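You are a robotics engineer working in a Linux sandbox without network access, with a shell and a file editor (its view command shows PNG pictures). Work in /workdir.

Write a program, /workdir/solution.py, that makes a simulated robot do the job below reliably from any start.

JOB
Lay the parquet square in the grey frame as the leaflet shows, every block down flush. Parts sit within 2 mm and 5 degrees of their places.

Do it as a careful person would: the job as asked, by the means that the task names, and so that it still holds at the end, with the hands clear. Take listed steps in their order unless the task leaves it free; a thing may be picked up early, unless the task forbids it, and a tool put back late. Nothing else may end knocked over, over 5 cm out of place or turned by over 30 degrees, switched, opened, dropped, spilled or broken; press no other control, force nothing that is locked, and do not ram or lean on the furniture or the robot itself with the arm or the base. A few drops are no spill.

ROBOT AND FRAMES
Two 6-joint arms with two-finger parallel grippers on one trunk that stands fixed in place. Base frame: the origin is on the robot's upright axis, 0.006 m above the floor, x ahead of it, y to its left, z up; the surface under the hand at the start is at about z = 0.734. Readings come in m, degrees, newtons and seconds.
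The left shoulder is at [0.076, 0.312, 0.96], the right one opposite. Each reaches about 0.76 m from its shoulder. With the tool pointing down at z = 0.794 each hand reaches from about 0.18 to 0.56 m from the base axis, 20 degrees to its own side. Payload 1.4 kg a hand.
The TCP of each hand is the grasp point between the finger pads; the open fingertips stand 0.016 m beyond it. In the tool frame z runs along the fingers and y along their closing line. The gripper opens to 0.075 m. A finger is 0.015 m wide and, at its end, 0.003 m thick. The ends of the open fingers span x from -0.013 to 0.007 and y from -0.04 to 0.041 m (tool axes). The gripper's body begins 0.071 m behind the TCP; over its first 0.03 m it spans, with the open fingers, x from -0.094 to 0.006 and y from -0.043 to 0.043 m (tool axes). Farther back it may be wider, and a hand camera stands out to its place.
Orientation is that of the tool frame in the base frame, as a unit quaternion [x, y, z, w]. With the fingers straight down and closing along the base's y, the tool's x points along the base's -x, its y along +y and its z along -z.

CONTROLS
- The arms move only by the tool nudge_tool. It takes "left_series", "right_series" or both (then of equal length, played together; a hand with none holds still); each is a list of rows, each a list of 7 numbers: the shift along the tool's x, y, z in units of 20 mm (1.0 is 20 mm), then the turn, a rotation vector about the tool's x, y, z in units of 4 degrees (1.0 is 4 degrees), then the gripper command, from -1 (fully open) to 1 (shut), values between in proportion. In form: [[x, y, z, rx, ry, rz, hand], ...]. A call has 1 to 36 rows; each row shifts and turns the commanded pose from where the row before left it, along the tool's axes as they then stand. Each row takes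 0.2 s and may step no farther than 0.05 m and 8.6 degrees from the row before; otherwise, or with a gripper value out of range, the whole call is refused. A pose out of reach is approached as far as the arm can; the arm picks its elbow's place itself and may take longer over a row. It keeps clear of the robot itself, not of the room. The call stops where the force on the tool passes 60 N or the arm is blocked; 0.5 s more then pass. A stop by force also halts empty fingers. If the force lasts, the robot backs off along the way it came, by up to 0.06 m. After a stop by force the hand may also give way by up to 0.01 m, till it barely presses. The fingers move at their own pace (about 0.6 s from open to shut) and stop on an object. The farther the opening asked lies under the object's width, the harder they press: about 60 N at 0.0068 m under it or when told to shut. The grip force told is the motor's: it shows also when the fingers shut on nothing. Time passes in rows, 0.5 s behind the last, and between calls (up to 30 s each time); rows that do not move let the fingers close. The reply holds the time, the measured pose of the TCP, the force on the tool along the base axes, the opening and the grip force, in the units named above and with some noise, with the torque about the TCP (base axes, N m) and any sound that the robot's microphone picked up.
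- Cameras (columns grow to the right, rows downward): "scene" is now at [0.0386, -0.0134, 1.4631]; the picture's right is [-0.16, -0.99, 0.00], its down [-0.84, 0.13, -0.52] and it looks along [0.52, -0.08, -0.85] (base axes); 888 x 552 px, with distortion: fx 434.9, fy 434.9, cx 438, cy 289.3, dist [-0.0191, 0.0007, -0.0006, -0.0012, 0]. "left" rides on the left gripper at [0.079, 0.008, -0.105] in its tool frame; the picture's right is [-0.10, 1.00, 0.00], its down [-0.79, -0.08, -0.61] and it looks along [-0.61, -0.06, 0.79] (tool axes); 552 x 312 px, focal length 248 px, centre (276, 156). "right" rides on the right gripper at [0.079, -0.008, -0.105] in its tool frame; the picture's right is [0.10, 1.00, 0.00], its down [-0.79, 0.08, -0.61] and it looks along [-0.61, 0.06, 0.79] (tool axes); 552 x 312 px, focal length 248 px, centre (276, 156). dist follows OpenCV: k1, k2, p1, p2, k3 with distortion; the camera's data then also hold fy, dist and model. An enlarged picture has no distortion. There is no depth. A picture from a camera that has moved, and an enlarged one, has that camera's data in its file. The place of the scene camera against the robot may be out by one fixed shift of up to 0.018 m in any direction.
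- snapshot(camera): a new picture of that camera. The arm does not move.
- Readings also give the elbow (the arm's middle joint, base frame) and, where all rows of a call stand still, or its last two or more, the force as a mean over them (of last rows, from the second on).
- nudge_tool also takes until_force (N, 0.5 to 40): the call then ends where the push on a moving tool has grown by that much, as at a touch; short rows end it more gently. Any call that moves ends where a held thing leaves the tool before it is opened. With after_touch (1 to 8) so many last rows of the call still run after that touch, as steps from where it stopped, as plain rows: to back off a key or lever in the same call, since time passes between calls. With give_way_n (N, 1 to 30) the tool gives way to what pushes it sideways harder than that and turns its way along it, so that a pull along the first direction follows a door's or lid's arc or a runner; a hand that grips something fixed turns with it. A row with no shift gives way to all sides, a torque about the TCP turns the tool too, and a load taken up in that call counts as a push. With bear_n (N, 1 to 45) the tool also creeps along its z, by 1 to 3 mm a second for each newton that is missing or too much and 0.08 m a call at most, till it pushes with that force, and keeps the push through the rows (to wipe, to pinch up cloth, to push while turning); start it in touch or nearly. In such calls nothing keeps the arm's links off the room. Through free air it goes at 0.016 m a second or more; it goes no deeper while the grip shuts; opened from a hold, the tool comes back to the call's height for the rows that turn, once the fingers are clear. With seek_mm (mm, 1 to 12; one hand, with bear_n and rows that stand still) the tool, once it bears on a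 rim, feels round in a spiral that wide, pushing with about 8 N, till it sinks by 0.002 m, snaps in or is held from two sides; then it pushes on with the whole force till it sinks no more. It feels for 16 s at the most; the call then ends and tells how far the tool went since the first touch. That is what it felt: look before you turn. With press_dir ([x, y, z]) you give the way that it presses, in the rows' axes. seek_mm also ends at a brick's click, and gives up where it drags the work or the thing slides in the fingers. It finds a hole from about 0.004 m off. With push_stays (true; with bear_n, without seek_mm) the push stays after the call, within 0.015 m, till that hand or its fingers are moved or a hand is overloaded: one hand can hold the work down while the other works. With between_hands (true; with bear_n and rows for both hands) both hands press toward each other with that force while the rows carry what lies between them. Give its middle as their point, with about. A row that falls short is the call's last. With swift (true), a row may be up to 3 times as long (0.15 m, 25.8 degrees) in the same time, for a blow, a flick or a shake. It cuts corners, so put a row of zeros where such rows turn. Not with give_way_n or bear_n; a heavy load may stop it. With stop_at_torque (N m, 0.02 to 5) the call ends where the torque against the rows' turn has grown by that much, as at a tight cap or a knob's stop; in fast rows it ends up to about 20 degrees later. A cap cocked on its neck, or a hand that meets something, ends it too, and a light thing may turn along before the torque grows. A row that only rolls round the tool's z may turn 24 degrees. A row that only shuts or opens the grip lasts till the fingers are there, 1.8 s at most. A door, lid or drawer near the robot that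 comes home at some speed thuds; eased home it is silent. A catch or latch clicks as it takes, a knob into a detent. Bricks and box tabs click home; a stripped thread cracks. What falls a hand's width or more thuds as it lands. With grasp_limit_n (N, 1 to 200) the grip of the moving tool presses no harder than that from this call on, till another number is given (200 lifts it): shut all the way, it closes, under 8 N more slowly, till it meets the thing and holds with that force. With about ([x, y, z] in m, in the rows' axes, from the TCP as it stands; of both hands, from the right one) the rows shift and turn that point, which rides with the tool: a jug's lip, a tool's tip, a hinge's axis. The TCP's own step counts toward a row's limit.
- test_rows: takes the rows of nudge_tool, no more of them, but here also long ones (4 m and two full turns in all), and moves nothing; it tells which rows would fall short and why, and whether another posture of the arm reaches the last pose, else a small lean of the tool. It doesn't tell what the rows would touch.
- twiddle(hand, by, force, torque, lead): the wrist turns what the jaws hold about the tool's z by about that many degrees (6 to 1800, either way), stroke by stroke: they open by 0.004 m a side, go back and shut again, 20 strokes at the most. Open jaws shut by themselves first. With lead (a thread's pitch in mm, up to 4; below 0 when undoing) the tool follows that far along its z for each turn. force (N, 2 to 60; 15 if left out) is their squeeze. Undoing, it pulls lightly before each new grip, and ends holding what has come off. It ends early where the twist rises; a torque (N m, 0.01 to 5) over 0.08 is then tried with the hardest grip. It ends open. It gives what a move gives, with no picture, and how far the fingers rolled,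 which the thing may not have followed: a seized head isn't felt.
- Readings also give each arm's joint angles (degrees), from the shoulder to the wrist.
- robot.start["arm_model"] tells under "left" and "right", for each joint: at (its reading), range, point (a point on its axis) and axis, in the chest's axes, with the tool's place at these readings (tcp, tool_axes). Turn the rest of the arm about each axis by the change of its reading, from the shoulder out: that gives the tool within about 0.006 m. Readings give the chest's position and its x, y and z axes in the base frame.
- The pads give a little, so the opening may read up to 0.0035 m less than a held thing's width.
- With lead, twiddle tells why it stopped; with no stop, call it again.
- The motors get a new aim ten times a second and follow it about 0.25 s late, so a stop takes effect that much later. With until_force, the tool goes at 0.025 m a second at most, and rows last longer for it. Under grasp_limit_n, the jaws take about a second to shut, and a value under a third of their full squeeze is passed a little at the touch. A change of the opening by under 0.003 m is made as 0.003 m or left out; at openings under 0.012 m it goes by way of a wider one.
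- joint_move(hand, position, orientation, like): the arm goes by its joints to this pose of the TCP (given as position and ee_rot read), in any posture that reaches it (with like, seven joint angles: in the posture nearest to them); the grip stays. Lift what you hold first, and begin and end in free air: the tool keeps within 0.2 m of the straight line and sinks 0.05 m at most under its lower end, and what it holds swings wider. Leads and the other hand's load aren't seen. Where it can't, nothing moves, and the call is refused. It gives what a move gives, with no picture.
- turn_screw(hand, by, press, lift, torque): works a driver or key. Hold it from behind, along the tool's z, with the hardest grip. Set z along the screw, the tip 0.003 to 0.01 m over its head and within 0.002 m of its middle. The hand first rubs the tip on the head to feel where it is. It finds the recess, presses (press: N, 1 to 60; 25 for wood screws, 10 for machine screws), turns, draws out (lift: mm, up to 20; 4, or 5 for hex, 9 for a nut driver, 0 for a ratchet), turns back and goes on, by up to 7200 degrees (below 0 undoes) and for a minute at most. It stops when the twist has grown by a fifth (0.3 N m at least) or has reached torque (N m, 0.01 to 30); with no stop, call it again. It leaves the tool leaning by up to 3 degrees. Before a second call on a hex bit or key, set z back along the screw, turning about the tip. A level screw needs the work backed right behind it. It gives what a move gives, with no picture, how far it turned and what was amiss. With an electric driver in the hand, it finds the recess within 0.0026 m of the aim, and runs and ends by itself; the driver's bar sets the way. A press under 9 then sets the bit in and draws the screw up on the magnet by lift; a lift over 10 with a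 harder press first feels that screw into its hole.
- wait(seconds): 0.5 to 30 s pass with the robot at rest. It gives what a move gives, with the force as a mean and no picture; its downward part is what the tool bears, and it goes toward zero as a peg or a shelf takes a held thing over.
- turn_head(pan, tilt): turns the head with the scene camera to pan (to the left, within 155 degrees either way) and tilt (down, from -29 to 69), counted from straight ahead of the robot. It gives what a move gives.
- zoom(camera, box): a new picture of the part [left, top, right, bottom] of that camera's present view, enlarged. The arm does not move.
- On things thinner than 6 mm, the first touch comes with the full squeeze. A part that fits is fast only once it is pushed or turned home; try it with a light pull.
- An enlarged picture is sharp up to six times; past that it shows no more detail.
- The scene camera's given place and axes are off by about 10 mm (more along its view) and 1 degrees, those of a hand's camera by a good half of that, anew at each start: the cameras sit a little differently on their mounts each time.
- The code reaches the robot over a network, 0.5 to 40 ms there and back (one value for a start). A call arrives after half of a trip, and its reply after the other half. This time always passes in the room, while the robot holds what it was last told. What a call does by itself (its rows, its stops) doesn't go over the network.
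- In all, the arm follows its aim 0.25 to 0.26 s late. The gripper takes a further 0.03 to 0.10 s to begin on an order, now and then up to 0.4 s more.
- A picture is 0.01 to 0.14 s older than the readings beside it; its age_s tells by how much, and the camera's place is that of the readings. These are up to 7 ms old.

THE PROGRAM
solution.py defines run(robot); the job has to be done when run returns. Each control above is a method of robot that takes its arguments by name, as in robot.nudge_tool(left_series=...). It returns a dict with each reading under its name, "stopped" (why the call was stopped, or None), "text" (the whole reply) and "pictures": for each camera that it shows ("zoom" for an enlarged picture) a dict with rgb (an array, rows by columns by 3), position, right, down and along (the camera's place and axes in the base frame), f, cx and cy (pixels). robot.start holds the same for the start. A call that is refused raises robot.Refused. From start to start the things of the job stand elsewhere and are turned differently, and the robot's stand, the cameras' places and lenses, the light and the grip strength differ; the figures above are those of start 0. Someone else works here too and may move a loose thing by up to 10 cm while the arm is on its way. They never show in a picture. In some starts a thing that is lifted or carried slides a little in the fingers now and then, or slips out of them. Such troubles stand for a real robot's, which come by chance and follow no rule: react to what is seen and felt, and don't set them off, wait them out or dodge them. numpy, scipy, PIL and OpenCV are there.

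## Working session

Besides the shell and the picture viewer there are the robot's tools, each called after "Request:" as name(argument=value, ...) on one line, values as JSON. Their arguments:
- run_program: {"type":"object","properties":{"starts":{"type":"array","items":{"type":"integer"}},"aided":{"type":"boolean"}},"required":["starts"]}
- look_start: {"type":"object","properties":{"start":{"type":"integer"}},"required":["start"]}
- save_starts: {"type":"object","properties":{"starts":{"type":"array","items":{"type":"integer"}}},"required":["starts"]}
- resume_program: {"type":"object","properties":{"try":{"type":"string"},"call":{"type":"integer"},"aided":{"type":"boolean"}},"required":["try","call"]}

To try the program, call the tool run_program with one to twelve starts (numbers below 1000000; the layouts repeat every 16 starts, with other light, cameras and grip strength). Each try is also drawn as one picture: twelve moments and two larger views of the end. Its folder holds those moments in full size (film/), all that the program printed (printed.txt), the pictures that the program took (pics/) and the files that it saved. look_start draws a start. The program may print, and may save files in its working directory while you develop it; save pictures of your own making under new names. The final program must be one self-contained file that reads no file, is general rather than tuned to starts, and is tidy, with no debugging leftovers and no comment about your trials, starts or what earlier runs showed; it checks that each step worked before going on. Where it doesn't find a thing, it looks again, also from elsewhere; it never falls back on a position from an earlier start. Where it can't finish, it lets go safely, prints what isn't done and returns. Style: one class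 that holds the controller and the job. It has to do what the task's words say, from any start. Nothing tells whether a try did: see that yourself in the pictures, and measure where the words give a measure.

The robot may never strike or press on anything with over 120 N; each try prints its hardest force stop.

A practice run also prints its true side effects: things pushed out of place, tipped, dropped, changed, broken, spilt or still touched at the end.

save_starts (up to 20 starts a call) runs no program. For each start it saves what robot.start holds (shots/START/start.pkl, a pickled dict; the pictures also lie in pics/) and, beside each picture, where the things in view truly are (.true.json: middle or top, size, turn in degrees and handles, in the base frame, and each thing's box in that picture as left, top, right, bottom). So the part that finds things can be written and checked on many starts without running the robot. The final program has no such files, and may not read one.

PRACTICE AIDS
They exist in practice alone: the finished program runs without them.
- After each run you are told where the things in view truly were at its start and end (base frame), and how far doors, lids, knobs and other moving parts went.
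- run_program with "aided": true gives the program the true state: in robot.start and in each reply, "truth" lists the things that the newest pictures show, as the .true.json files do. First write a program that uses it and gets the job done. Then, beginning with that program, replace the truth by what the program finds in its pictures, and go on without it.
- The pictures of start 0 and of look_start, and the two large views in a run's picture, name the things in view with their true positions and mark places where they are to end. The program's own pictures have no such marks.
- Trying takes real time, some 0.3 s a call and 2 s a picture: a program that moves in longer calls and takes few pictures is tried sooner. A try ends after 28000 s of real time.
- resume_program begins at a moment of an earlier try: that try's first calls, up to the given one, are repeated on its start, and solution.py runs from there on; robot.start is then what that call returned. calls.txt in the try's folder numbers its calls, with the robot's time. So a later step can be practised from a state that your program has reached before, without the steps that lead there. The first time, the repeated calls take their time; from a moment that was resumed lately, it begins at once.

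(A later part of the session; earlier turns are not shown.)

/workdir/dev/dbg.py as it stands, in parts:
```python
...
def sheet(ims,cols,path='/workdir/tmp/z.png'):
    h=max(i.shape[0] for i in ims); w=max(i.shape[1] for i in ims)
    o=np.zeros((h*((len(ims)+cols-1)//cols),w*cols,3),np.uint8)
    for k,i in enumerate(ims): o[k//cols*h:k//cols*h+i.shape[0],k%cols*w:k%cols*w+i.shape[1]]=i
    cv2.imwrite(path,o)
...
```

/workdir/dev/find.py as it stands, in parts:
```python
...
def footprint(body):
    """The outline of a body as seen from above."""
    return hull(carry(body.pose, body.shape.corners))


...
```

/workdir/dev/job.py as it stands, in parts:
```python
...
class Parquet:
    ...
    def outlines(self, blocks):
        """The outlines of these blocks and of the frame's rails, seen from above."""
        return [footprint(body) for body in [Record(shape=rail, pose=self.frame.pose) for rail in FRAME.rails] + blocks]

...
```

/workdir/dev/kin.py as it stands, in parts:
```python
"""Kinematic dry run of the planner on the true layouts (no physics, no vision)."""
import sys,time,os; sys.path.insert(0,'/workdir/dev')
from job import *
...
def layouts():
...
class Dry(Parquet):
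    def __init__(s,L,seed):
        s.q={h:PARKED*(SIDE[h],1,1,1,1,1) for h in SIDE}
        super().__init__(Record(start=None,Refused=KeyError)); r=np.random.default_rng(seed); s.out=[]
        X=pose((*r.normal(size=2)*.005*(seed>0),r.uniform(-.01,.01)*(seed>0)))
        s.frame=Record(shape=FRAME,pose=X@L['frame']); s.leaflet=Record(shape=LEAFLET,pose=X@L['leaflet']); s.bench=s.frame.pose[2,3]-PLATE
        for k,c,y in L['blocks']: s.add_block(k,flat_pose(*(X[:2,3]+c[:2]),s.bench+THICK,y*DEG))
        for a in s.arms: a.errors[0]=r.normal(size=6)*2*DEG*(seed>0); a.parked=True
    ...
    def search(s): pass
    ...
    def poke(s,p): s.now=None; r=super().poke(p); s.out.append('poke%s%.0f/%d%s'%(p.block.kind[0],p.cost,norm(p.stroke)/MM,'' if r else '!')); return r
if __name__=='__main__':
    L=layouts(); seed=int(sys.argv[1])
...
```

```bash
cd /workdir && (timeout 550 python3 dev/kin.py 0 2 3 4 5 6 7 8 > tmp/o1.txt & timeout 550 python3 dev/kin.py 0 9 10 11 12 13 15 > tmp/o2.txt; wait; cat tmp/o1.txt tmp/o2.txt); cat > tmp/top2.py <<'E'
import sys; sys.path.insert(0,'/workdir/dev')
from kin import *
from dbg import sheet
def plan_view(j,title=''):
    im=np.full((420,720,3),255,np.uint8); px=lambda p:np.c_[360-np.atleast_2d(p)[:,1]*500,440-np.atleast_2d(p)[:,0]*500].astype(np.int32)
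    col=dict(oak=(0,170,230),walnut=(30,40,70),maple=(150,200,220),cherry=(0,40,200))
    for o in j.outlines([j.leaflet]): cv2.fillConvexPoly(im,px(o),(170,170,170))
    for b in j.blocks: cv2.fillConvexPoly(im,px(footprint(b)),col[b.kind]); cv2.polylines(im,[px(footprint(b))],True,(0,0,0))
    for y in (.3,-.3):
        for r in (.52,.65,.73): cv2.circle(im,tuple(px([.06,y])[0].tolist()),int(r*500),(255,0,0))
    cv2.putText(im,title,(5,20),0,.7,(0,0,0)); return im
if __name__=='__main__':
    L=layouts(); sheet([plan_view(Dry(L[int(k)],0),k) for k in sys.argv[1:]],2)
E
python3 tmp/top2.py 1 11 4 15
```

```text
2 13 {} 10s Ol1>2 pokeo2/25 Or1>put0 Or0>1 Ol0>1 Or0>1 Wl1>1 Wl0>0 Wl0>0 Wl0>2 Ml0>2 Ml0>0 Ml1>0 Ml0>0 Cl0>0
3 13 {} 11s Or0>0 Or0>0 Or0>0 Or0>0 Wl0>2 Wl0>2 Wl0>9s96 pokew3/95 Wl0>put0 Wr0>0 Mr0>0 Ml1>4 Mr0>0 Ml0>put0 Mr0>0 pokec3/90 Cl1>put0 Cr0>0
4 13 {} 6s Or0>5s60 pokeo2/59 Or0>1 Or0>put0 Or0>0 Or0>0 Wl0>8s84 pokew2/83 Wl0>1 Wr1>1 Wl0>2 Ml0>2 Mr0>2 Mr0>0 Ml0>1 Cl0>3
5 13 {} 9s Or0>1 Or0>0 Or0>0 Or0>put0 Or0>0 Wl0>1 Wl1>put0 Wr0>0 Wl0>2 Wl0>put0 Wr0>0 Ml0>2 Mr0>0 Ml0>2 Mr0>0 Cr0>1
6 13 {} 6s Or0>0 Or0>0 Or0>put0 Or0>0 Or0>0 Wl0>1 Wl0>2 Wr0>0 Wr0>2 Ml0>3 Ml0>2 Mr0>0 Mr0>0 Cr1>2
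7 13 {} 5s Or0>6s96 pokeo2/95 Or0>1 Or0>1 Or0>0 Wl0>3 Wl0>0 Wl1>6 Wl0>1 Mr0>2 Ml0>1 Ml0>3 Mr0>0 Cr1>1
8 13 {} 5s Or1>8s120 pokeo2/119 Or0>1 Or0>2 Or0>0 Wl0>1 Wl0>1 Wl0>0 Wl0>0 Ml0>1 Ml0>1 Ml1>0 Ml0>1 Cl0>0
9 13 {'walnut': np.int64(1), 'maple': 4, 'cherry': 1} 5s Or0>4 Or0>2 Or0>0 Or0>0 Wl0>0 Wl0>0 Wl0>0
10 13 {} 5s Or0>7s120 pokeo1/119 Or0>0 Or0>2 Or1>4 Wl0>1 Wl0>0 Wl0>0 Wl0>0 Ml0>0 Ml0>3 Ml0>0 Ml0>0 Cl0>0
11 13 {} 10s Or0>6s96 pokeo2/95 Or0>2 Or0>put0 Or0>0 Or0>0 Wl1>11s108 pokew2/107 Wl0>2 Wl1>put0 Wr0>1 Wl0>3 pokem5/90 Ml0>put0 Mr0>3 Ml0>4 Ml0>3 Ml2>put0 Mr0>0 Cr0>1
12 13 {} 6s Or0>0 Or0>0 Or0>0 Or0>0 Wr0>1 Wl0>1 Wl0>1 pokew3/90 Wl0>5 Ml0>1 Ml0>1 Mr0>1 Mr0>2 Cr1>0
13 13 {} 6s Ol2>4 Or0>put0 Or0>0 Or0>3 Or0>0 Wl0>1 Wl0>1 Wl0>0 Wl1>0 Mr0>1 Ml0>0 Ml0>0 Ml0>0 Cl1>1
15 13 {} 8s Or1>put0 Or0>7s108 pokeo2/107 Or0>2 Or1>0 Or0>1 Wl0>8s108 pokew2/107 Wl0>1 Wl1>put0 Wr0>1 Wl0>1 Mr0>5s36 pokem2/35 Ml0>2 Ml0>2 Mr0>2 Cr1>1
```

View /workdir/tmp/z.png

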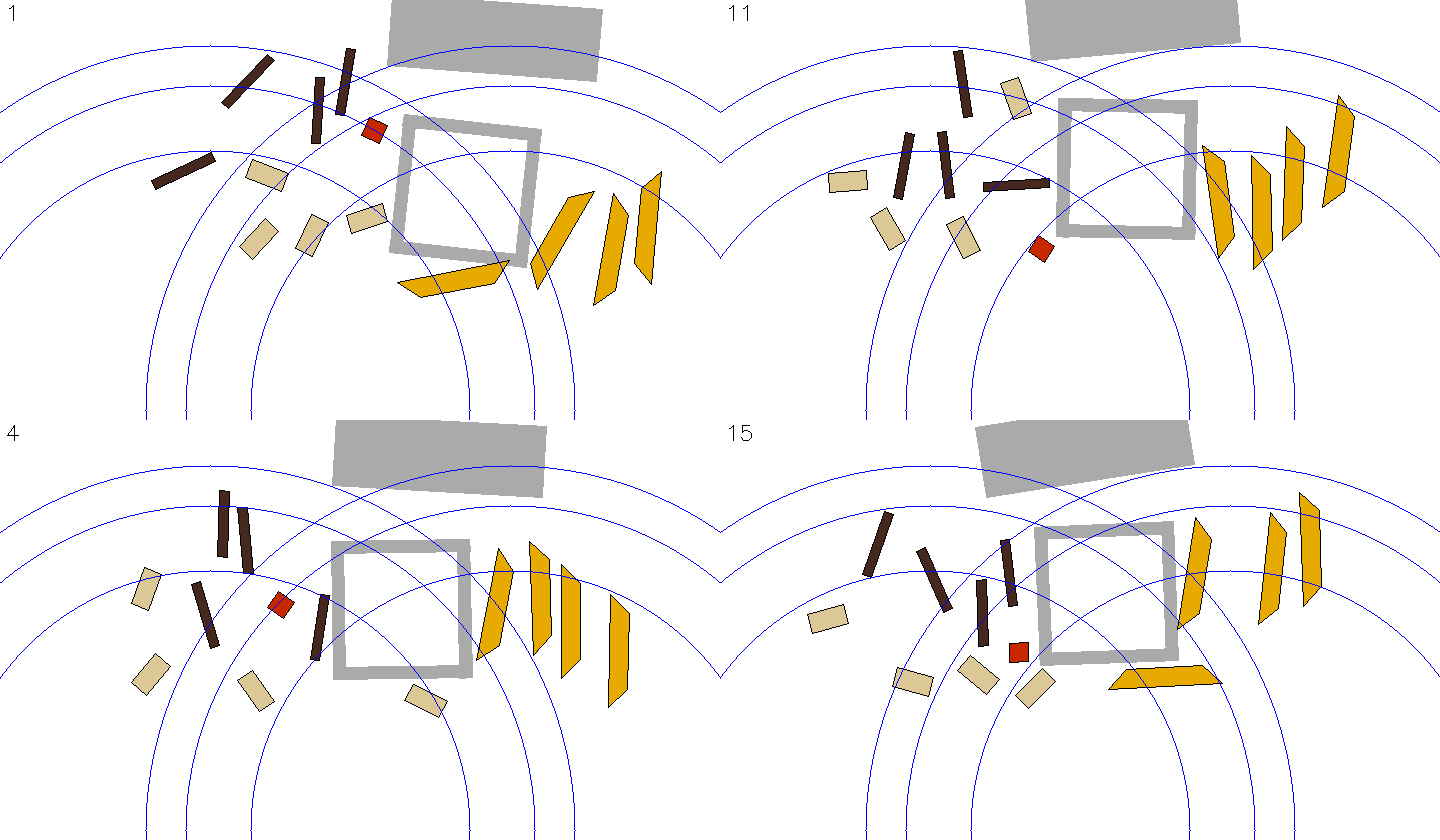

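```bash
cd /workdir && sed -i "s/s.bench+THICK,y\*DEG))/s.bench+THICK,y*DEG+np.pi))/" dev/kin.py && cat > tmp/sol_b.py <<'E'
import sys; sys.path.insert(0,'/workdir/dev')
import spy
def run(robot): spy.run(robot,lambda j:j.run())
E
cp tmp/sol_b.py solution.py
```

```text
(no output)
```

Request:
run_program(starts=[0,3], aided=true)

```text
start 0: the program ran to its end; ended at 310 s after 206 calls; force stops 0; side effects: none; picture: runs/015_start0/film.png
truly, at the start (base frame, m): oak border middle [0.346, -0.052, 0.744], turned 79.0 degrees; oak border middle [0.467, -0.265, 0.744], turned 4.0 degrees; oak border middle [0.44, -0.384, 0.744], turned -14.0 degrees; oak border middle [0.549, -0.488, 0.744], turned 173.0 degrees; walnut strip middle [0.659, 0.163, 0.744], turned -5.0 degrees; walnut strip middle [0.511, 0.104, 0.744], turned -2.0 degrees; walnut strip middle [0.586, 0.29, 0.744], turned -36.0 degrees; walnut strip middle [0.567, 0.423, 0.744], turned 124.0 degrees; maple block middle [0.381, 0.158, 0.744], turned 154.0 degrees; maple block middle [0.421, 0.431, 0.744], turned 12.0 degrees; maple block middle [0.679, 0.38, 0.744], turned -158.0 degrees; maple block middle [0.454, 0.297, 0.744], turned 109.0 degrees; cherry square middle [0.509, 0.195, 0.744], turned 42.0 degrees; stripped gear middle [0.427, 0.746, 0.738], turned -65.0 degrees; blue tray middle [0.55, 0.666, 0.747], turned -99.0 degrees
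truly, at the end (base frame, m): oak border middle [0.532, 0.04, 0.756], turned 175.0 degrees; oak border middle [0.62, -0.063, 0.756], turned 85.0 degrees; oak border middle [0.517, -0.15, 0.756], turned -5.0 degrees; oak border middle [0.43, -0.047, 0.756], turned -95.0 degrees; walnut strip middle [0.659, 0.163, 0.744], turned -5.0 degrees; walnut strip middle [0.511, 0.104, 0.744], turned -2.0 degrees; walnut strip middle [0.586, 0.29, 0.744], turned -36.0 degrees; walnut strip middle [0.567, 0.423, 0.744], turned 124.0 degrees; maple block middle [0.381, 0.158, 0.744], turned 154.0 degrees; maple block middle [0.421, 0.431, 0.744], turned 12.0 degrees; maple block middle [0.679, 0.38, 0.744], turned -158.0 degrees; maple block middle [0.454, 0.297, 0.744], turned 109.0 degrees; cherry square middle [0.509, 0.195, 0.744], turned 42.0 degrees
Not done; still to be laid: 1 oak, 4 walnut, 4 maple, 1 cherry.

start 3: the program ran to its end; ended at 1155 s after 602 calls; force stops 0; side effects: none; picture: runs/015_start3/film.png
truly, at the start (base frame, m): oak border middle [0.367, -0.355, 0.758], turned 169.0 degrees; oak border middle [0.407, -0.446, 0.758], turned -3.0 degrees; oak border middle [0.421, -0.512, 0.758], turned -8.0 degrees; oak border middle [0.312, -0.564, 0.758], turned -9.0 degrees; walnut strip middle [0.48, 0.103, 0.758], turned 156.0 degrees; walnut strip middle [0.644, 0.218, 0.758], turned 136.0 degrees; walnut strip middle [0.495, 0.176, 0.758], turned -2.0 degrees; walnut strip middle [0.416, 0.277, 0.758], turned 0.0 degrees; maple block middle [0.314, 0.008, 0.758], turned -164.0 degrees; maple block middle [0.334, 0.088, 0.758], turned -15.0 degrees; maple block middle [0.338, 0.364, 0.758], turned 4.0 degrees;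 maple block middle [0.344, 0.217, 0.758], turned -14.0 degrees; cherry square middle [0.604, 0.01, 0.758], turned 115.0 degrees; blue tray middle [0.491, 0.539, 0.761], turned -101.0 degrees; stripped gear middle [0.371, 0.624, 0.752], turned -67.0 degrees
truly, at the end (base frame, m): oak border middle [0.448, -0.085, 0.77], turned 173.0 degrees; oak border middle [0.531, -0.192, 0.77], turned 83.0 degrees; oak border middle [0.424, -0.275, 0.77], turned -7.0 degrees; oak border middle [0.341, -0.168, 0.77], turned -97.0 degrees; walnut strip middle [0.368, -0.18, 0.77], turned 83.0 degrees; walnut strip middle [0.504, -0.178, 0.77], turned 83.0 degrees; walnut strip middle [0.437, -0.248, 0.77], turned -7.0 degrees; walnut strip middle [0.435, -0.112, 0.77], turned -7.0 degrees; maple block middle [0.412, -0.217, 0.77], turned 173.0 degrees; maple block middle [0.46, -0.145, 0.77], turned 172.0 degrees; maple block middle [0.472, -0.205, 0.77], turned 83.0 degrees; maple block middle [0.4, -0.155, 0.77], turned -97.0 degrees; cherry square middle [0.604, 0.01, 0.758], turned 115.0 degrees; stripped gear middle [0.371, 0.624, 0.752], turned -67.0 degrees
Not done; still to be laid: 1 maple, 1 cherry.
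```

```bash
cd /workdir; cut -c1-190 runs/015_start0/trace.txt | grep -v "travel\|add_block" | sed -n 22,200p
```

```text
  36   fingers 1.00 [  2.22  -0.32 -10.41  -0.25   0.55  -0.49]
  37   look right sup 0.98 n238 [ 14.93  -5.77 -13.6   -1.64   1.82   2.24]
  38     drive 28 miss [ 1.3 -0.3  0.7  0.1  0.   0.1] F [-1. -1.  1.] gap 23.0 
  39   look right sup 0.99 n145 [ 3.29 -2.13 -0.78 -0.91 -0.1  -0.05]
  41     drive 45 miss [-1.7  0.3 -0.8 -0.2  0.4 -0.5] F [-0.  1.  1.] gap 23.0 
  42   look right sup 0.99 n124 [ 4.06  2.87 -1.56  0.12 -0.29  0.35]
  42 pick {arm=right block=oak<-39.6 -214.5 7.1 y-171.2 t0.0> pose=<-39.6 -214.5 7.1 y-171.2 t0.0> grasp={along=-6.939e-18 heading=3.142 pitch=0.4014 cost=0.5878} cost=0.007143 gap=0.0517}
  43     drive 21 miss [ 0.8  1.   1.7 -0.  -0.2  0. ] F [-0. -0.  1.] gap 75.0 
  44   look right sup 0.99 n146 [-0.61 -0.24  0.84  0.38  0.43 -0.02]
  44   refresh oak True 0.97 n38 moved [-0.4 -0.1  0.1 -0.  -0.   0.1] 
  45   drive 13 miss [-0.6 -0.2 -0.3  0.2 -0.1  0.3] F [-0. -1.  1.] gap 52.0 
  46   drive 2 miss [-0.4 -0.4 -1.   0.  -0.1 -0. ] F [-1.  1.  2.] gap 37.0 
  46 lay {arm=right grasp={along=-6.939e-18 heading=3.142 pitch=0.4014 cost=0.5878} slot=<95.0 -0.0 19.0 y-90.0 t0.0> short=0.084 cost=6.781}
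  47     drive 30 miss [-3.  -1.3 -2.  -0.3  0.3  0. ] F [ 0. -0. -1.] gap 37.0 
  48   look right sup 0.99 n137 [ 2.45 -1.37  1.22 -0.21 -0.72 -0.17]
  49   refresh oak True 0.99 n143 moved [-0.2 -0.   1.7 -0.1 -0.1 -0.1] slot[  2.6 -83.3  27.8   0.3  -0.5  -0.2]
  50   drive 12 miss [ 0.8  0.1  0.1 -0.   0.3  0.1] F [-0. -1. -1.] gap 37.0 
  51   look right sup 0.99 n137 [-0.06 -0.22  0.24  0.04 -0.05 -0.04]
  52   refresh oak True 0.99 n145 moved [ 0.   0.   0.1 -0.   0.  -0. ] slot[  0.1 -82.2  24.4  -0.3   0.    0. ]
  53   drive 16 miss [-0.7 -0.3 -1.  -0.  -0.1 -0.3] F [ 0.  0. -1.] gap 37.0 
  54   look right sup 0.98 n131 [-0.04 -0.26 -0.24 -0.04  0.03  0.03]
  55   refresh oak True 0.99 n138 moved [-0.3  0.1  0.1 -0.  -0.1  0. ] slot[  0.3 -83.6   2.2   0.   -0.1  -0.2]
  55   release right <12.0 0.0 19.0 y-90.0 t0.0> 0.0497
  56     drive 2 miss [-0.9 -0.1 -1.1 -0.2 -0.1 -0.2] F [-0. -1.  1.] gap 49.9 
  57     drive 6 miss [ 2.  -3.  -2.8 -0.2 -0.2 -0.4] F [ 0.  0. -1.] gap 49.9 
  58     drive 2 miss [ 2.5 -2.7 -1.3 -0.1 -0.3 -0.4] F [1. 1. 0.] gap 74.9 
  59     look right sup 0.98 n175 [-1.77  2.74 -1.43 -0.03  0.12  0.32]
  60     refresh oak True 0.99 n175 moved [ 0.2  0.1  0.4 -0.  -0.  -0.2] slot[  0.2 -82.9   0.4  -0.   -0.   -0.2]
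  60 poke {arm=right block=oak<12.1 -0.2 19.4 y-90.2 t0.0> start=<-21.6 -2.6 26.8 y-93.7 t26.7> stroke=[ 0.08 -0.01 -0.  ] cost=1.766}
  61     drive 20 miss [ 2.2  0.6  3.7  0.5 -0.9 -0.1] F [ 0. -1.  1.] gap 74.9 
  62   look right sup 1.00 n136 [ 1.17 -0.68  0.1  -0.3  -0.11 -0.02]
  63   refresh oak True 1.00 n70 moved [-0.1 -0.2 -0.2  0.   0.  -0.1] slot[  0.1 -83.    0.2   0.    0.   -0.4]
  64   drive 13 miss [-0.2 -0.3 -0.2 -0.   0.1  0.1] F [-1. -0.  0.] gap 0.0 
  65   drive 19 miss [-4.7  2.1 -3.5 -0.1  1.4  0.2] F [-4. -2.  1.] gap 0.0 
  66   drive 7 miss [-0.2 -0.1 -4.4 -0.2  0.6  0.5] F [ 2.  1. -1.] gap 0.0 
  67   drive 2 miss [-0.4 -0.3 -2.5 -0.1  0.6  0.5] F [ 0. -0.  0.] gap 75.0 
  68   look right sup 1.00 n77 [ 0.04 -0.66  0.32 -0.04  0.04 -0.14]
  69   refresh oak True 0.91 n68 moved [-1.  -2.3  0.1 -0.   0.  -0.9] slot[-0.6 -1.9  0.2  0.   0.  -1.3]
  69 poke {arm=right block=oak<93.1 0.6 19.2 y-91.3 t0.0> start=<59.3 -1.3 26.7 y-93.7 t26.7> stroke=[ 0. -0.  0.] cost=1.79}
  70     drive 13 miss [ 0.2  0.9  0.8 -0.  -0.   0.2] F [-1. -0.  0.] gap 75.0 
  71   look right sup 1.00 n71 [ 0.13  0.27  0.61  0.02 -0.05  0.04]
  72   refresh oak True 1.00 n67 moved [-0.   0.1 -0.   0.  -0.  -0.1] slot[-0.6 -1.9  0.2  0.   0.  -1.3]
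  73   drive 13 miss [ 0.5 -0.2  0.3  0.1  0.   0.2] F [ 1. -0.  0.] gap 0.0 
  74   drive 3 miss [-3.8  1.2 -2.4 -0.1  0.7  0. ] F [-3. -1.  0.] gap 0.0 
  75   drive 7 miss [-1.  -2.4 -7.2 -0.2  0.6 -0.1] F [ 0.  1. -0.] gap 0.0 
  76   drive 2 miss [-1.6 -1.8 -5.6 -0.3  0.8  0. ] F [ 1.  1. -1.] gap 74.2 
  77   look right sup 0.99 n73 [-0.16 -0.37 -0.41 -0.04  0.07 -0.02]
  78   refresh oak True 0.92 n68 moved [ 0.2 -2.3  0.1  0.   0.   1.2] slot[-0.4  0.3  0.3  0.   0.  -0.1]
  78 pick {arm=left block=oak<-178.0 -11.9 7.1 y-96.6 t0.0> pose=<-178.0 -11.9 7.1 y-96.6 t0.0> grasp={along=-6.939e-18 heading=0 pitch=0.4014 cost=0.5878} cost=0.05404 gap=0.0517}
  80     drive 44 miss [-1.6  1.7 -1.7  0.2  0.6 -0.1] F [ 1. -1. -1.] gap 74.2 
  82     drive 50 miss [1.4 0.5 0.6 0.1 0.1 0. ] F [-0.  1.  1.] gap 74.9 
  83   look left sup 1.00 n110 [ 0.76  2.25  0.41  0.58 -0.08 -0.18]
  83   refresh oak True 1.00 n40 moved [0.4 0.  0.  0.  0.  0. ] slot[-12.3  83.  -11.9  -0.    0.  173.4]
  84   drive 13 miss [-1.8 -2.5  0.3  0.1 -0.1 -0.3] F [0. 1. 0.] gap 51.8 
  85   drive 2 miss [-2.4 -2.5 -0.1 -0.  -0.1 -0.3] F [0. 1. 2.] gap 37.0 
  85 lay {arm=left grasp={along=-6.939e-18 heading=0 pitch=0.4014 cost=0.5878} slot=<0.0 95.0 19.0 y0.0 t0.0> short=0 cost=0.9137}
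  87     drive 33 miss [-3.3 -0.2 -3.   0.2  0.7 -0.1] F [-0. -1. -0.] gap 37.0 
  88   look left sup 0.92 n110 [ 0.85 -1.93  0.39 -0.29 -0.13 -0.12]
  89   refresh oak True 1.00 n22 moved [-0.6  0.   0.6 -0.1  0.1  0.1] slot[-2.9 -2.1 24.9 -0.2  0.6 -0.2]
  90   drive 12 miss [-1.7 -1.7  0.8  0.2 -0.3 -0.3] F [ 0.  1. -1.] gap 37.0 
  91   look left sup 0.92 n109 [ 1.48  2.56 -0.06 -0.03  0.03  0.26]
  92   refresh oak True 1.00 n22 moved [-0.1 -0.   0.  -0.  -0.  -0. ] slot[-0.3  1.1 24.8  0.2 -0.3 -0.1]
  93   drive 16 miss [ 2.4 -0.5  4.1 -0.2 -0.1  0.1] F [-2. -0.  2.] gap 37.0 
  94   look left sup 0.90 n95 [-0.07  0.3  -0.04  0.01 -0.01 -0.01]
  95   refresh oak True 0.95 n21 moved [-0.1  0.1  0.1 -0.9 -0.3 -0. ] slot[ 2.3  0.2  6.4 -1.1 -0.4  0.1]
  96   drive 12 miss [-0.1  0.6 -0.9  0.1  0.2  0.2] F [-0.  2. -1.] gap 37.0 
  97   look left sup 0.91 n109 [ 0.14 -0.01 -0.05 -0.   -0.01  0.  ]
  98   refresh oak True 1.00 n22 moved [-0.2  0.  -0.1  0.1  0.1  0. ] slot[-0.2  0.8 23.   0.2  0.3  0.2]
  99   drive 16 miss [ 0.2 -0.2 -0.3  0.  -0.  -0.2] F [-0.  0. -1.] gap 37.0 
 100   look left sup 0.89 n90 [-0.19 -0.2  -0.19 -0.01  0.03 -0.03]
 101   refresh oak True 0.95 n21 moved [-0.   0.   0.2 -0.1 -0.3  0. ] slot[ 0.  -0.1  2.3 -0.1 -0.3 -0.2]
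 101   release left <0.0 95.2 19.0 y-0.0 t0.0> 0.0497
 102     drive 2 miss [ 0.1 -0.2 -0.3  0.  -0.  -0.2] F [-1.  2.  0.] gap 49.9 
 103     drive 6 miss [ 2.3 -1.2 -1.1 -0.3 -0.3 -0.2] F [-1.  0. -1.] gap 49.9 
 104     drive 2 miss [ 3.  -1.7 -0.3 -0.4 -0.5 -0.2] F [ 1. -1. -0.] gap 74.9 
 105     look left sup 0.91 n113 [-0.13  0.08 -0.69  0.01  0.04  0.05]
 106     refresh oak True 0.96 n44 moved [-0.5 -0.3  0.  -0.   0.   0.1] slot[-0.5 -0.1  0.  -0.   0.   0.1]
 106     refresh oak True 0.99 n80 moved [ 0.3  0.4 -0.2 -0.  -0.   0.1] slot[-0.   0.7  0.1  0.  -0.   0. ]
 106 pick {arm=right block=oak<-57.0 -334.6 7.7 y170.9 t0.1> pose=<-57.0 -334.6 7.7 y170.9 t0.1> grasp={along=-6.939e-18 heading=3.142 pitch=0.2094 cost=0.16} cost=0.007143 gap=0.0517}
 108     drive 42 miss [ 1.3  0.3 -8.7 -0.4 -0.9 -0. ] F [ 0.  0. -1.] gap 74.9 
 110     drive 38 miss [-0.9  0.4 -1.2  0.1  0.3 -0.3] F [0. 1. 1.] gap 74.2 
 111   look right sup 1.00 n94 [ 0.02  2.32 -0.15  0.46 -0.09 -0.02]
 111   refresh oak True 1.00 n41 moved [-0.4 -0.1 -0.4 -0.  -0.1  0.1] 
 112   drive 13 miss [-0.6 -0.9  0.4 -0.2 -0.1  0.5] F [-0.  0. -0.] gap 51.4 
 113   drive 2 miss [-1.3 -0.6 -1.2 -0.   0.1  0.5] F [0. 1. 1.] gap 37.0 
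 113 lay {arm=right grasp={along=-6.939e-18 heading=3.142 pitch=0.2094 cost=0.16} slot=<0.0 -95.0 19.0 y180.0 t0.0> short=0 cost=0.24}
 114     drive 28 miss [-2.  -1.3 -2.4 -0.1  0.2 -0.1] F [-1. -0.  0.] gap 37.0 
 115   look right sup 1.00 n56 [ 0.57 -0.94 -0.07 -0.18 -0.09  0.  ]
 116   refresh oak True 1.00 n41 moved [-1.9  0.1  0.7 -0.2  0.4 -0.3] slot[-0.6  2.8 25.2  0.1  0.4 -0.5]
 117   drive 12 miss [-0.1  0.2  0.3  0.1  0.1  0.4] F [ 0. -1. -0.] gap 37.0 
 118   look right sup 1.00 n58 [ 0.06 -0.11  0.08 -0.01 -0.02  0.04]
 119   refresh oak True 1.00 n42 moved [ 0.8 -0.2  1.1  0.1 -0.4 -0.1] slot[ 0.8 -0.  25.4 -0.  -0.4  0.3]
 120   drive 16 miss [-0.2  0.8  0.2  0.1  0.1  0.1] F [-0. -0. -0.] gap 37.0 
 121   look right sup 1.00 n54 [ 0.07  0.02 -0.3  -0.01  0.02 -0.04]
 122   refresh oak True 0.97 n39 moved [-0.3 -0.1 -0.2 -0.1  0.2  0. ] slot[-0.1 -0.8  3.1 -0.2  0.1  0.1]
 122   release right <0.0 -95.2 19.0 y180.0 t0.0> 0.0497
 123     drive 2 miss [-0.3  0.9 -1.3 -0.1 -0.   0.1] F [ 0.  0. -0.] gap 49.9 
 124     drive 6 miss [-0.1 -0.8 -1.7 -0.3  0.1  0.2] F [-2. -0. -1.] gap 49.9 
 125     drive 2 miss [ 0.2 -0.2 -1.3 -0.3 -0.1  0.2] F [ 1.  0. -1.] gap 74.9 
 126     look right sup 1.00 n77 [-0.27  0.26 -0.07  0.03  0.05  0.05]
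 127     refresh oak True 0.99 n71 moved [ 0.2 -1.2 -0.   0.  -0.  -0.1] slot[ 0.2 -0.9 -0.   0.  -0.  -0.1]
 127     refresh oak True 1.00 n81 moved [-0.3 -0.  -0.1  0.   0.  -0. ] slot[-0.4  0.7  0.   0.   0.  -0. ]
 127 poke {arm=right block=oak<-0.2 -94.1 19.0 y179.9 t0.0> start=<-3.4 -64.0 27.3 y159.9 t18.0> stroke=[-0. -0.  0.] cost=1.75}
 128     drive 18 miss [ 1.3  0.3  2.7  0.  -0.7  0. ] F [-0.  0.  1.] gap 74.9 
 129   look right sup 0.94 n73 [-0.16 -0.    0.5  -0.15 -0.05  0.05]
 130   refresh oak True 0.97 n87 moved [ 0.1  0.1  0.3 -0.  -0.  -0.1] slot[ 0.3 -0.9  0.2  0.  -0.  -0.2]
 130   refresh oak True 1.00 n72 moved [ 0.1 -0.  -0.  -0.   0.  -0. ] slot[-0.2  0.6  0.   0.   0.  -0.1]
 131   drive 13 miss [ 1.   0.3  1.  -0.1  0.2 -0.2] F [-0.  1.  0.] gap 0.0 
 132   drive 3 miss [-0.9  3.  -2.   0.1  0.4 -0.1] F [1. 1. 0.] gap 0.0 
 133   drive 7 miss [-0.7 -3.4 -4.9 -0.5  0.8  0.1] F [ 0. -0. -1.] gap 0.0 
 134   drive 2 miss [-0.3 -3.9 -3.4 -0.7  0.7 -0.1] F [ 1.  0. -1.] gap 74.6 
 135   look right sup 0.93 n68 [-0.02 -0.41 -0.37 -0.04  0.04 -0.05]
 136   refresh oak True 0.98 n86 moved [-0.5  0.3 -0.   0.   0.   0.2] slot[-0.2  0.6  0.2  0.  -0.  -0. ]
 136   refresh oak True 0.99 n73 moved [-1.8  0.   0.   0.  -0.   0.1] slot[-2.   0.7  0.   0.   0.  -0. ]
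 136 poke {arm=right block=oak<95.7 2.0 19.0 y-90.0 t0.0> start=<94.5 -0.0 40.4 y147.4 t38.0> stroke=[-0. -0. -0.] cost=1.119}
 137     drive 18 miss [ 0.3  0.6  0.4 -0.   0.2  0.1] F [-2. -0.  1.] gap 74.6 
 138   look right sup 1.00 n51 [-0.3  -0.15  0.38 -0.03  0.03  0.02]
 139   refresh oak True 1.00 n90 moved [ 1.6  0.1  0.1 -0.   0.  -0. ] slot[-0.4  0.8  0.1 -0.   0.  -0. ]
 139   refresh oak True 1.00 n54 moved [ 0.1 -0.2 -0.  -0.   0.   0. ] slot[-0.   0.4  0.2 -0.   0.  -0. ]
 139   refresh oak True 1.00 n73 moved [ 0.4  0.2 -0.1  0.  -0.   0.1] slot[-0.1  0.1 -0.   0.   0.   0.1]
 140   drive 13 miss [ 0.4  0.6  0.2 -0.  -0.1  0.1] F [ 0. -1.  0.] gap 0.0 
 141   drive 2 miss [ 1.9  1.2  6.   0.2 -0.6  0. ] F [-3. -1.  2.] gap 0.0 
 142   drive 7 miss [-2.2 -1.3 -8.6 -0.2  0.7  0.1] F [ 0.  0. -2.] gap 0.0 
 143   drive 2 miss [-1.7 -1.4 -5.5 -0.2  0.8 -0.1] F [ 0. -0. -1.] gap 75.0 
 144   look right sup 0.71 n39 [ 1.35  1.64  1.36  0.45 -0.31  0.06]
 145   refresh oak True 0.90 n82 moved [-0.5 -6.2  8.8 -3.3  1.2  0.9] slot[-0.9 -5.4  7.9 -3.3  1.2  0.9]
 145   refresh oak True 1.00 n53 moved [-0.  -0.   0.1  0.   0.   0. ] slot[-0.   0.4  0.3  0.   0.  -0. ]
 145   refresh oak True 1.00 n50 moved [-0.  0.  0.  0. -0.  0.] slot[-0.1  0.2  0.   0.  -0.   0.1]
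 145 pick {arm=right block=oak<60.3 -429.5 7.5 y-2.2 t0.0> pose=<60.3 -429.5 7.5 y-2.2 t0.0> grasp={along=-0.018 heading=0 pitch=0.2094 cost=0.3625} cost=0.0185 gap=0.0517}
 146     drive 32 miss [-0.7  1.  -0.8 -0.1  0.  -0.2] F [ 2. -0.  1.] gap 75.0 
 147   look right sup 1.00 n43 [-0.34  1.26 -0.69  0.13  0.17  0.05]
 147   refresh oak True 1.00 n43 moved [ 0.2 -0.  -0.2  0.   0.   0. ] 
 148   drive 13 miss [-0.1 -1.4  0.8 -0.2 -0.   0. ] F [0. 1. 0.] gap 52.0 
 149   drive 2 miss [-0.2 -1.3  0.8 -0.1 -0.   0.1] F [0. 1. 1.] gap 37.0 
 149 lay {arm=right grasp={along=-0.018 heading=0 pitch=0.2094 cost=0.3625} slot=<-95.0 0.0 19.0 y90.0 t0.0> short=0 cost=0.5438}
 151     drive 37 miss [-2.5 -2.8 -2.5 -0.3  0.5  0.2] F [ 0. -1. -0.] gap 37.0 
 152   look right sup 0.79 n38 [ 2.08 -0.48  1.73 -0.29 -0.36 -0.12]
 153   refresh oak True 0.94 n145 moved [ 1.4  0.7 -3.4  0.2  0.5  0.4] slot[-2.1  1.1 22.5  0.3  1.1  0.5]
 154   drive 12 miss [-0.3  0.3 -1.  -0.2 -0.2 -0.2] F [ 0. -0. -0.] gap 37.0 
 155   look right sup 0.81 n39 [-0.02 -0.31  0.49 -0.26 -0.03  0.09]
 156   refresh oak True 0.92 n142 moved [ 0.1  0.  -0.2  0.1 -0.3 -0.1] slot[-0.1  0.4 23.1 -0.2  0.1 -0.2]
 157   drive 16 miss [ 0.1 -0.3  0.8 -0.1 -0.1 -0. ] F [ 1.  0. -0.] gap 37.0 
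 158   look right sup 0.89 n49 [-0.47  0.34 -1.5   0.02  0.18  0.07]
 159   refresh oak True 0.97 n94 moved [-0.3 -0.5  1.8 -0.9  0.   0. ] slot[-0.4  0.   2.1 -0.8  0.1  0. ]
 159   release right <-95.2 0.0 19.0 y90.0 t0.0> 0.0497
 160     drive 2 miss [ 0.5 -0.   0.9 -0.1 -0.2 -0.1] F [0. 0. 1.] gap 49.9 
 161     drive 6 miss [ 1.  -0.8 -0.1 -0.3  0.   0.1] F [-0.  0. -1.] gap 49.9 
 162     drive 2 miss [ 1.5 -0.2  1.4 -0.1 -0.3  0.1] F [ 1.  0. -0.] gap 74.9 
 163     look right sup 1.00 n74 [-0.74  0.17 -0.6   0.11  0.18  0.08]
 164     refresh oak True 0.98 n106 moved [-0.7 -0.3 -0.1 -0.   0.  -0.2] slot[-0.7 -0.1 -0.1 -0.   0.  -0.2]
 164     refresh oak True 1.00 n24 moved [-0.3 -0.1 -0.3 -0.  -0.   0.1] slot[-0.3  0.4  0.   0.  -0.   0.1]
 164     refresh oak True 0.99 n78 moved [-1.1  0.1  0.1 -0.   0.  -0.1] slot[-1.2  0.2  0.1 -0.  -0.   0.1]
 164 survey
 166   drive 39 miss [ 1.4  1.4 -3.2  0.5 -0.2 -0.1] F [ 0.  0. -1.] gap 74.9 
 167   refresh oak True 0.77 n113 moved [ 1.7 -0.3  0.3  0.3  0.   0.2] slot[ 0.7 -5.7  8.2 -3.1  1.2  1.1]
 167 survey
 168   refresh maple True 1.00 n101 moved [-0.2 -0.1  0.1  0.  -0.   0.1] 
 169   refresh maple True 1.00 n127 moved [-0.2  0.5  0.3 -0.1 -0.   0. ] 
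 170   refresh maple True 0.99 n104 moved [ 0.   0.2  0.1 -0.  -0.  -0. ] 
 171   refresh maple True 1.00 n117 moved [-0.6 -0.2  0.3 -0.  -0.1 -0.1] 
 172   refresh oak True 0.75 n109 moved [-0.3 -0.3  0.3  0.2 -0.  -0. ] slot[ 0.5 -5.9  8.5 -2.9  1.2  1.1]
 173   refresh walnut True 1.00 n123 moved [ 0.1 -0.1 -0.1 -0.  -0.   0. ] 
 174   refresh oak True 1.00 n99 moved [ 0.  -0.   0.1 -0.  -0.   0. ] slot[-0.7 -0.1 -0.  -0.  -0.  -0.1]
 175   refresh oak True 1.00 n91 moved [ 1.   0.1 -0.   0.  -0.  -0.1] slot[ 0.7  0.5 -0.   0.  -0.  -0. ]
 176   refresh walnut True 0.79 n91 moved [-0.3  0.4  0.  -0.  -0.  -0.2] slot[-17.4  90.6 -11.8  -0.   -0.    3.1]
 177   refresh walnut True 1.00 n124 moved [ 0.1  0.1 -0.   0.   0.  -0. ] 
 178   refresh walnut True 0.98 n116 moved [ 0.  -0.2 -0.  -0.   0.   0. ] 
 179   refresh oak True 0.99 n91 moved [ 0.1  0.  -0.1  0.   0.   0. ] slot[-1.1  0.2  0.   0.   0.   0.1]
 180   refresh cherry True 1.00 n102 moved [-0.1  0.1 -0.  -0.   0.  -0. ] 
 180 survey
 181   refresh maple True 1.00 n101 moved [ 0. -0.  0. -0. -0.  0.] 
 182   refresh maple True 1.00 n127 moved [-0.  0.  0.  0. -0.  0.] 
 183   refresh maple True 0.99 n104 moved [-0.  0.  0.  0.  0. -0.] 
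 184   refresh maple True 1.00 n117 moved [-0. -0.  0.  0. -0.  0.] 
 185   refresh oak True 0.74 n108 moved [-0.  -0.2  0.2  0.2 -0.  -0. ] slot[ 0.4 -6.1  8.7 -2.7  1.2  1.1]
 186   refresh walnut True 1.00 n123 moved [-0. -0. -0. -0. -0.  0.] 
 187   refresh oak True 1.00 n86 moved [-0.  0.  0. -0.  0.  0.] slot[-0.7 -0.1  0.  -0.  -0.  -0.1]
 188   refresh oak True 1.00 n90 moved [ 0.2  0.   0.1 -0.  -0.   0. ] slot[ 0.9  0.5  0.1  0.  -0.  -0. ]
 189   refresh walnut True 0.81 n93 moved [ 0. -0. -0. -0.  0. -0.] slot[-17.4  90.6 -11.8  -0.   -0.    3.1]
```

```bash
cd /workdir && cat > dev/brief.py <<'E'
"""Short digest of a trace: one line per top-level action."""
import sys,re
def digest(path):
    acts=[]
    for l in open(path+'/trace.txt'):
        n,rest=l[:4].strip(),l[5:].rstrip()
        if not rest.startswith(' '): acts.append([n,rest,[]])
        elif acts: acts[-1][2].append(rest.strip())
    for n,h,body in acts:
        w=h.split()[0]; m=re.search(r'arm=(\w)',h); k=re.search(r'block=(\w+)<(\S+) (\S+)',h); c=re.findall(r'cost=([\d.]+)',h)
        s=f"{n} {w} {m.group(1) if m else ''} {k.group(1)+'@%.0f,%.0f'%(float(k.group(2)),float(k.group(3))) if k else ''} {'c%.0f'%float(c[-1]) if c else ''}"
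        sh=re.search(r'short=([\d.]+)',h)
        if sh and float(sh.group(1)): s+=' short'+sh.group(1)
        st=re.search(r'stroke=(\[.*?\])',h)
        if st: s+=' '+re.sub(r' +',' ',st.group(1))
        sl=[]; first=True
        for b in body:
            if b.startswith('look'): first=True; sup=float(b.split()[3]); sl+=['L%.2f'%sup] if sup<.75 else []
            elif b.startswith('refresh') and (first or 'False' in b):
                first=False; x=re.search(r'slot\[(.*)\]',b)
                if 'False' in b: sl.append('NO:'+b.split()[1]+b.split()[3])
                elif x and w in('lay','poke'): v=x.group(1).split(); sl.append('('+' '.join(v[:3])+')')
            elif b.startswith(('STOPPED','->','!!','add_block','release','drive UN')) and n not in('8','9','10'): sl.append('|' if b.startswith('release') else b[:60])
        if w in('drive','left','right','calibrate','find_workplace') and not sl: continue
        print(re.sub(' +',' ',s),' '.join(sl))
for p in sys.argv[1:]: print('==',p); digest(p)
E
python3 dev/brief.py runs/015_start3 | head -70
```

```text
== runs/015_start3
8 survey  
42 pick r oak@-47,-182 c0 
46 lay r c0 (-1.1 -1.1 22.3) (0.1 0.3 23.2) (0.1 0.5 2.1) | (0.5 -0.8 0.1)
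60 pick r oak@4,-268 c0 
64 lay r c0 (2. -1.5 26.6) (0.5 -0. 23.3) (0.5 0.2 3.4) | (0.8 -0.2 0.3)
78 pick r oak@-75,-396 c0 
82 lay r c1 (-2.1 3.6 22.9) (-1.4 0.7 22.7) (-0.3 0. 3.9) | (-0.3 -1.4 0.1)
97 poke r oak@-94,-0 c2 [-0. 0. -0.] (-0.2 -1.3 0.2) (0.6 0.4 0.1)
107 pick r oak@26,-331 c0 
111 lay r c5 (1.1 0.3 24.3) (-0.3 0.3 24.4) (0.5 0.8 4.6) | (2.3 0.2 1.6)
125 poke r oak@-95,2 c0 [-0. -0. -0.] (1.9 0.3 -0.) (2. 0.2 -0.)
134 poke r oak@-95,2 c0 [-0. -0. -0.] (1.5 0.8 1.2)
138 ->  
138 poke r oak@-96,2 c0 [-0. -0. -0.] (1.9 0.2 -0.1)
142 ->  
142 poke r oak@-95,2 c0 [-0. -0. -0.] (1.7 0.3 -0.) NO:oak0.00 (1.8 0.2 0.1) NO:oak0.00
151 survey  
154 poke r oak@-1,-95 c0 [-0. -0. -0.] (0.8 0.7 -0.5)
158 ->  
158 poke r oak@2,95 c0 [-0. -0. -0.] (1.6 -0.3 0.1) (1.8 -0.3 0.2)
168 poke r oak@-95,2 c0 [-0. -0. -0.] (1.6 0.2 -0.1) NO:oak0.00 (1.7 0.1 0.) NO:oak0.00
177 survey  
180 poke r oak@95,0 c2 [ 0. -0. -0.] (1.7 0.2 0.2) NO:oak0.00 (0. 0.6 0.1) NO:oak1.00
190 survey  
193 pick l walnut@157,421 c0 
198 lay l c8 short0.096 (22.3 -39. 21.5) (20. -39.2 24.9) (19.4 -38.4 8.3) | (18.8 -47. 0.)
213 poke r walnut@-20,9 c2 [ 0.09 -0.01 0. ] (18.6 -48.2 -1.2)
219 ->  
219 poke r walnut@-18,9 c2 [ 0.09 -0.01 -0. ] (19.9 -48.5 -2.3) (-0.3 2. -1.1)
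228 poke r walnut@68,10 c1 [-0. -0. -0.] (0.3 1.2 -0.)
231 ->  
231 pick l walnut@15,361 c0 
238 lay l c2 (0.7 1.4 28.7) (-0.7 0.2 24.3) (-0.4 -1. 12.6) | (-0.9 -1.6 1.7)
252 poke r walnut@-10,65 c1 [-0. -0. -0.] (-1.3 -1.8 0.7) (-0.2 -1.3 0.6)
264 poke r walnut@-10,65 c1 [-0. -0. -0.] (3.1 -1.6 4.7)
267 ->  
267 poke r walnut@-6,65 c1 [-0. -0. -0.] (3.4 -1.8 5.4) (3.9 -1.6 3.1)
276 relay  -> pick False
281 survey  
284 relay  -> pick False
290 survey  
293 relay  |
308 pick l walnut@-77,451 c0 
315 lay l c2 (2.5 2.9 29.1) (1.1 1.1 24.9) (-0.6 -0.8 12.8) | (-0.7 -0.5 0.)
329 poke r walnut@-10,66 c2 [ 0. 0. -0.] (-0.6 -0.3 0.2) (-0.7 0.9 0.3)
341 poke r walnut@69,9 c1 [-0. -0. -0.] (-0.4 1.1 0.) (-1.1 1.1 0.)
350 pick l walnut@9,286 c0 
357 lay l c2 (2.5 -1.5 27.3) (-0.3 -0.2 23.3) (-0.2 -0.2 12.3) | NO:walnut0.50 -> release False
371 ->  
371 survey  
374 poke r walnut@-60,-10 c2 [-0.01 0. -0. ] (-0.5 -7.2 -0.3) (1.2 0.7 0.3)
384 pick r walnut@-179,-60 c1 
388 lay r c0 (-2.7 -1.4 25.8) (-0.8 -0. 24.) (-0.8 -0.6 8.2) | (0.2 -0.5 -0.8)
403 pick r maple@-134,254 c0 
408 lay r c0 (1.7 1.4 26.5) (-0. 0.6 23.8) (0.6 1.3 12.8) | (-0.2 -1.1 0.)
423 poke r maple@19,37 c2 [0. 0. 0.] (-0.2 -1.2 0.) (-0.2 1.2 0.1)
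432 pick l maple@-140,382 c1 
439 lay l c3 (1. -0.5 30.1) (0.3 -1.4 26.7) (-1.1 -0.3 14.9) (1.6 1.5 22.9) (-0.5 0.4 12.3) | (0.4 0.2 -0.)
460 pick r maple@-144,172 c0 
467 lay r c0 (-0.9 -0.6 26.1) (0.6 -0.4 25.1) (0.3 0. 18.7) (0.9 -0.1 22.8) (0.3 -0.2 12.2) | (-1.3 -0.3 0.)
487 poke r maple@-18,-38 c2 [-0. 0. 0.] (-1.3 -0.3 -0.) (0.9 -0.8 0.1)
496 relay  |
512 pick r maple@-81,209 c0 
519 lay r c0 (-0.1 0.4 27.6) (0.6 0.6 24.2) (0.3 0.9 14.2) | (0.2 -1.2 -0.)
534 poke r maple@37,-19 c2 [ 0. -0. -0.] (0.4 -0.8 0.) (0.5 1.5 0.1)
543 poke r maple@-20,-37 c2 [-0. -0. -0.] (1.1 -0.8 0.2) (-0.4 1.2 0.2)
552 poke r maple@40,-20 c1 [-0. -0. -0.] (0.6 1.4 0.) (0.8 1.4 0.)
561 relay  
561 ->  
```

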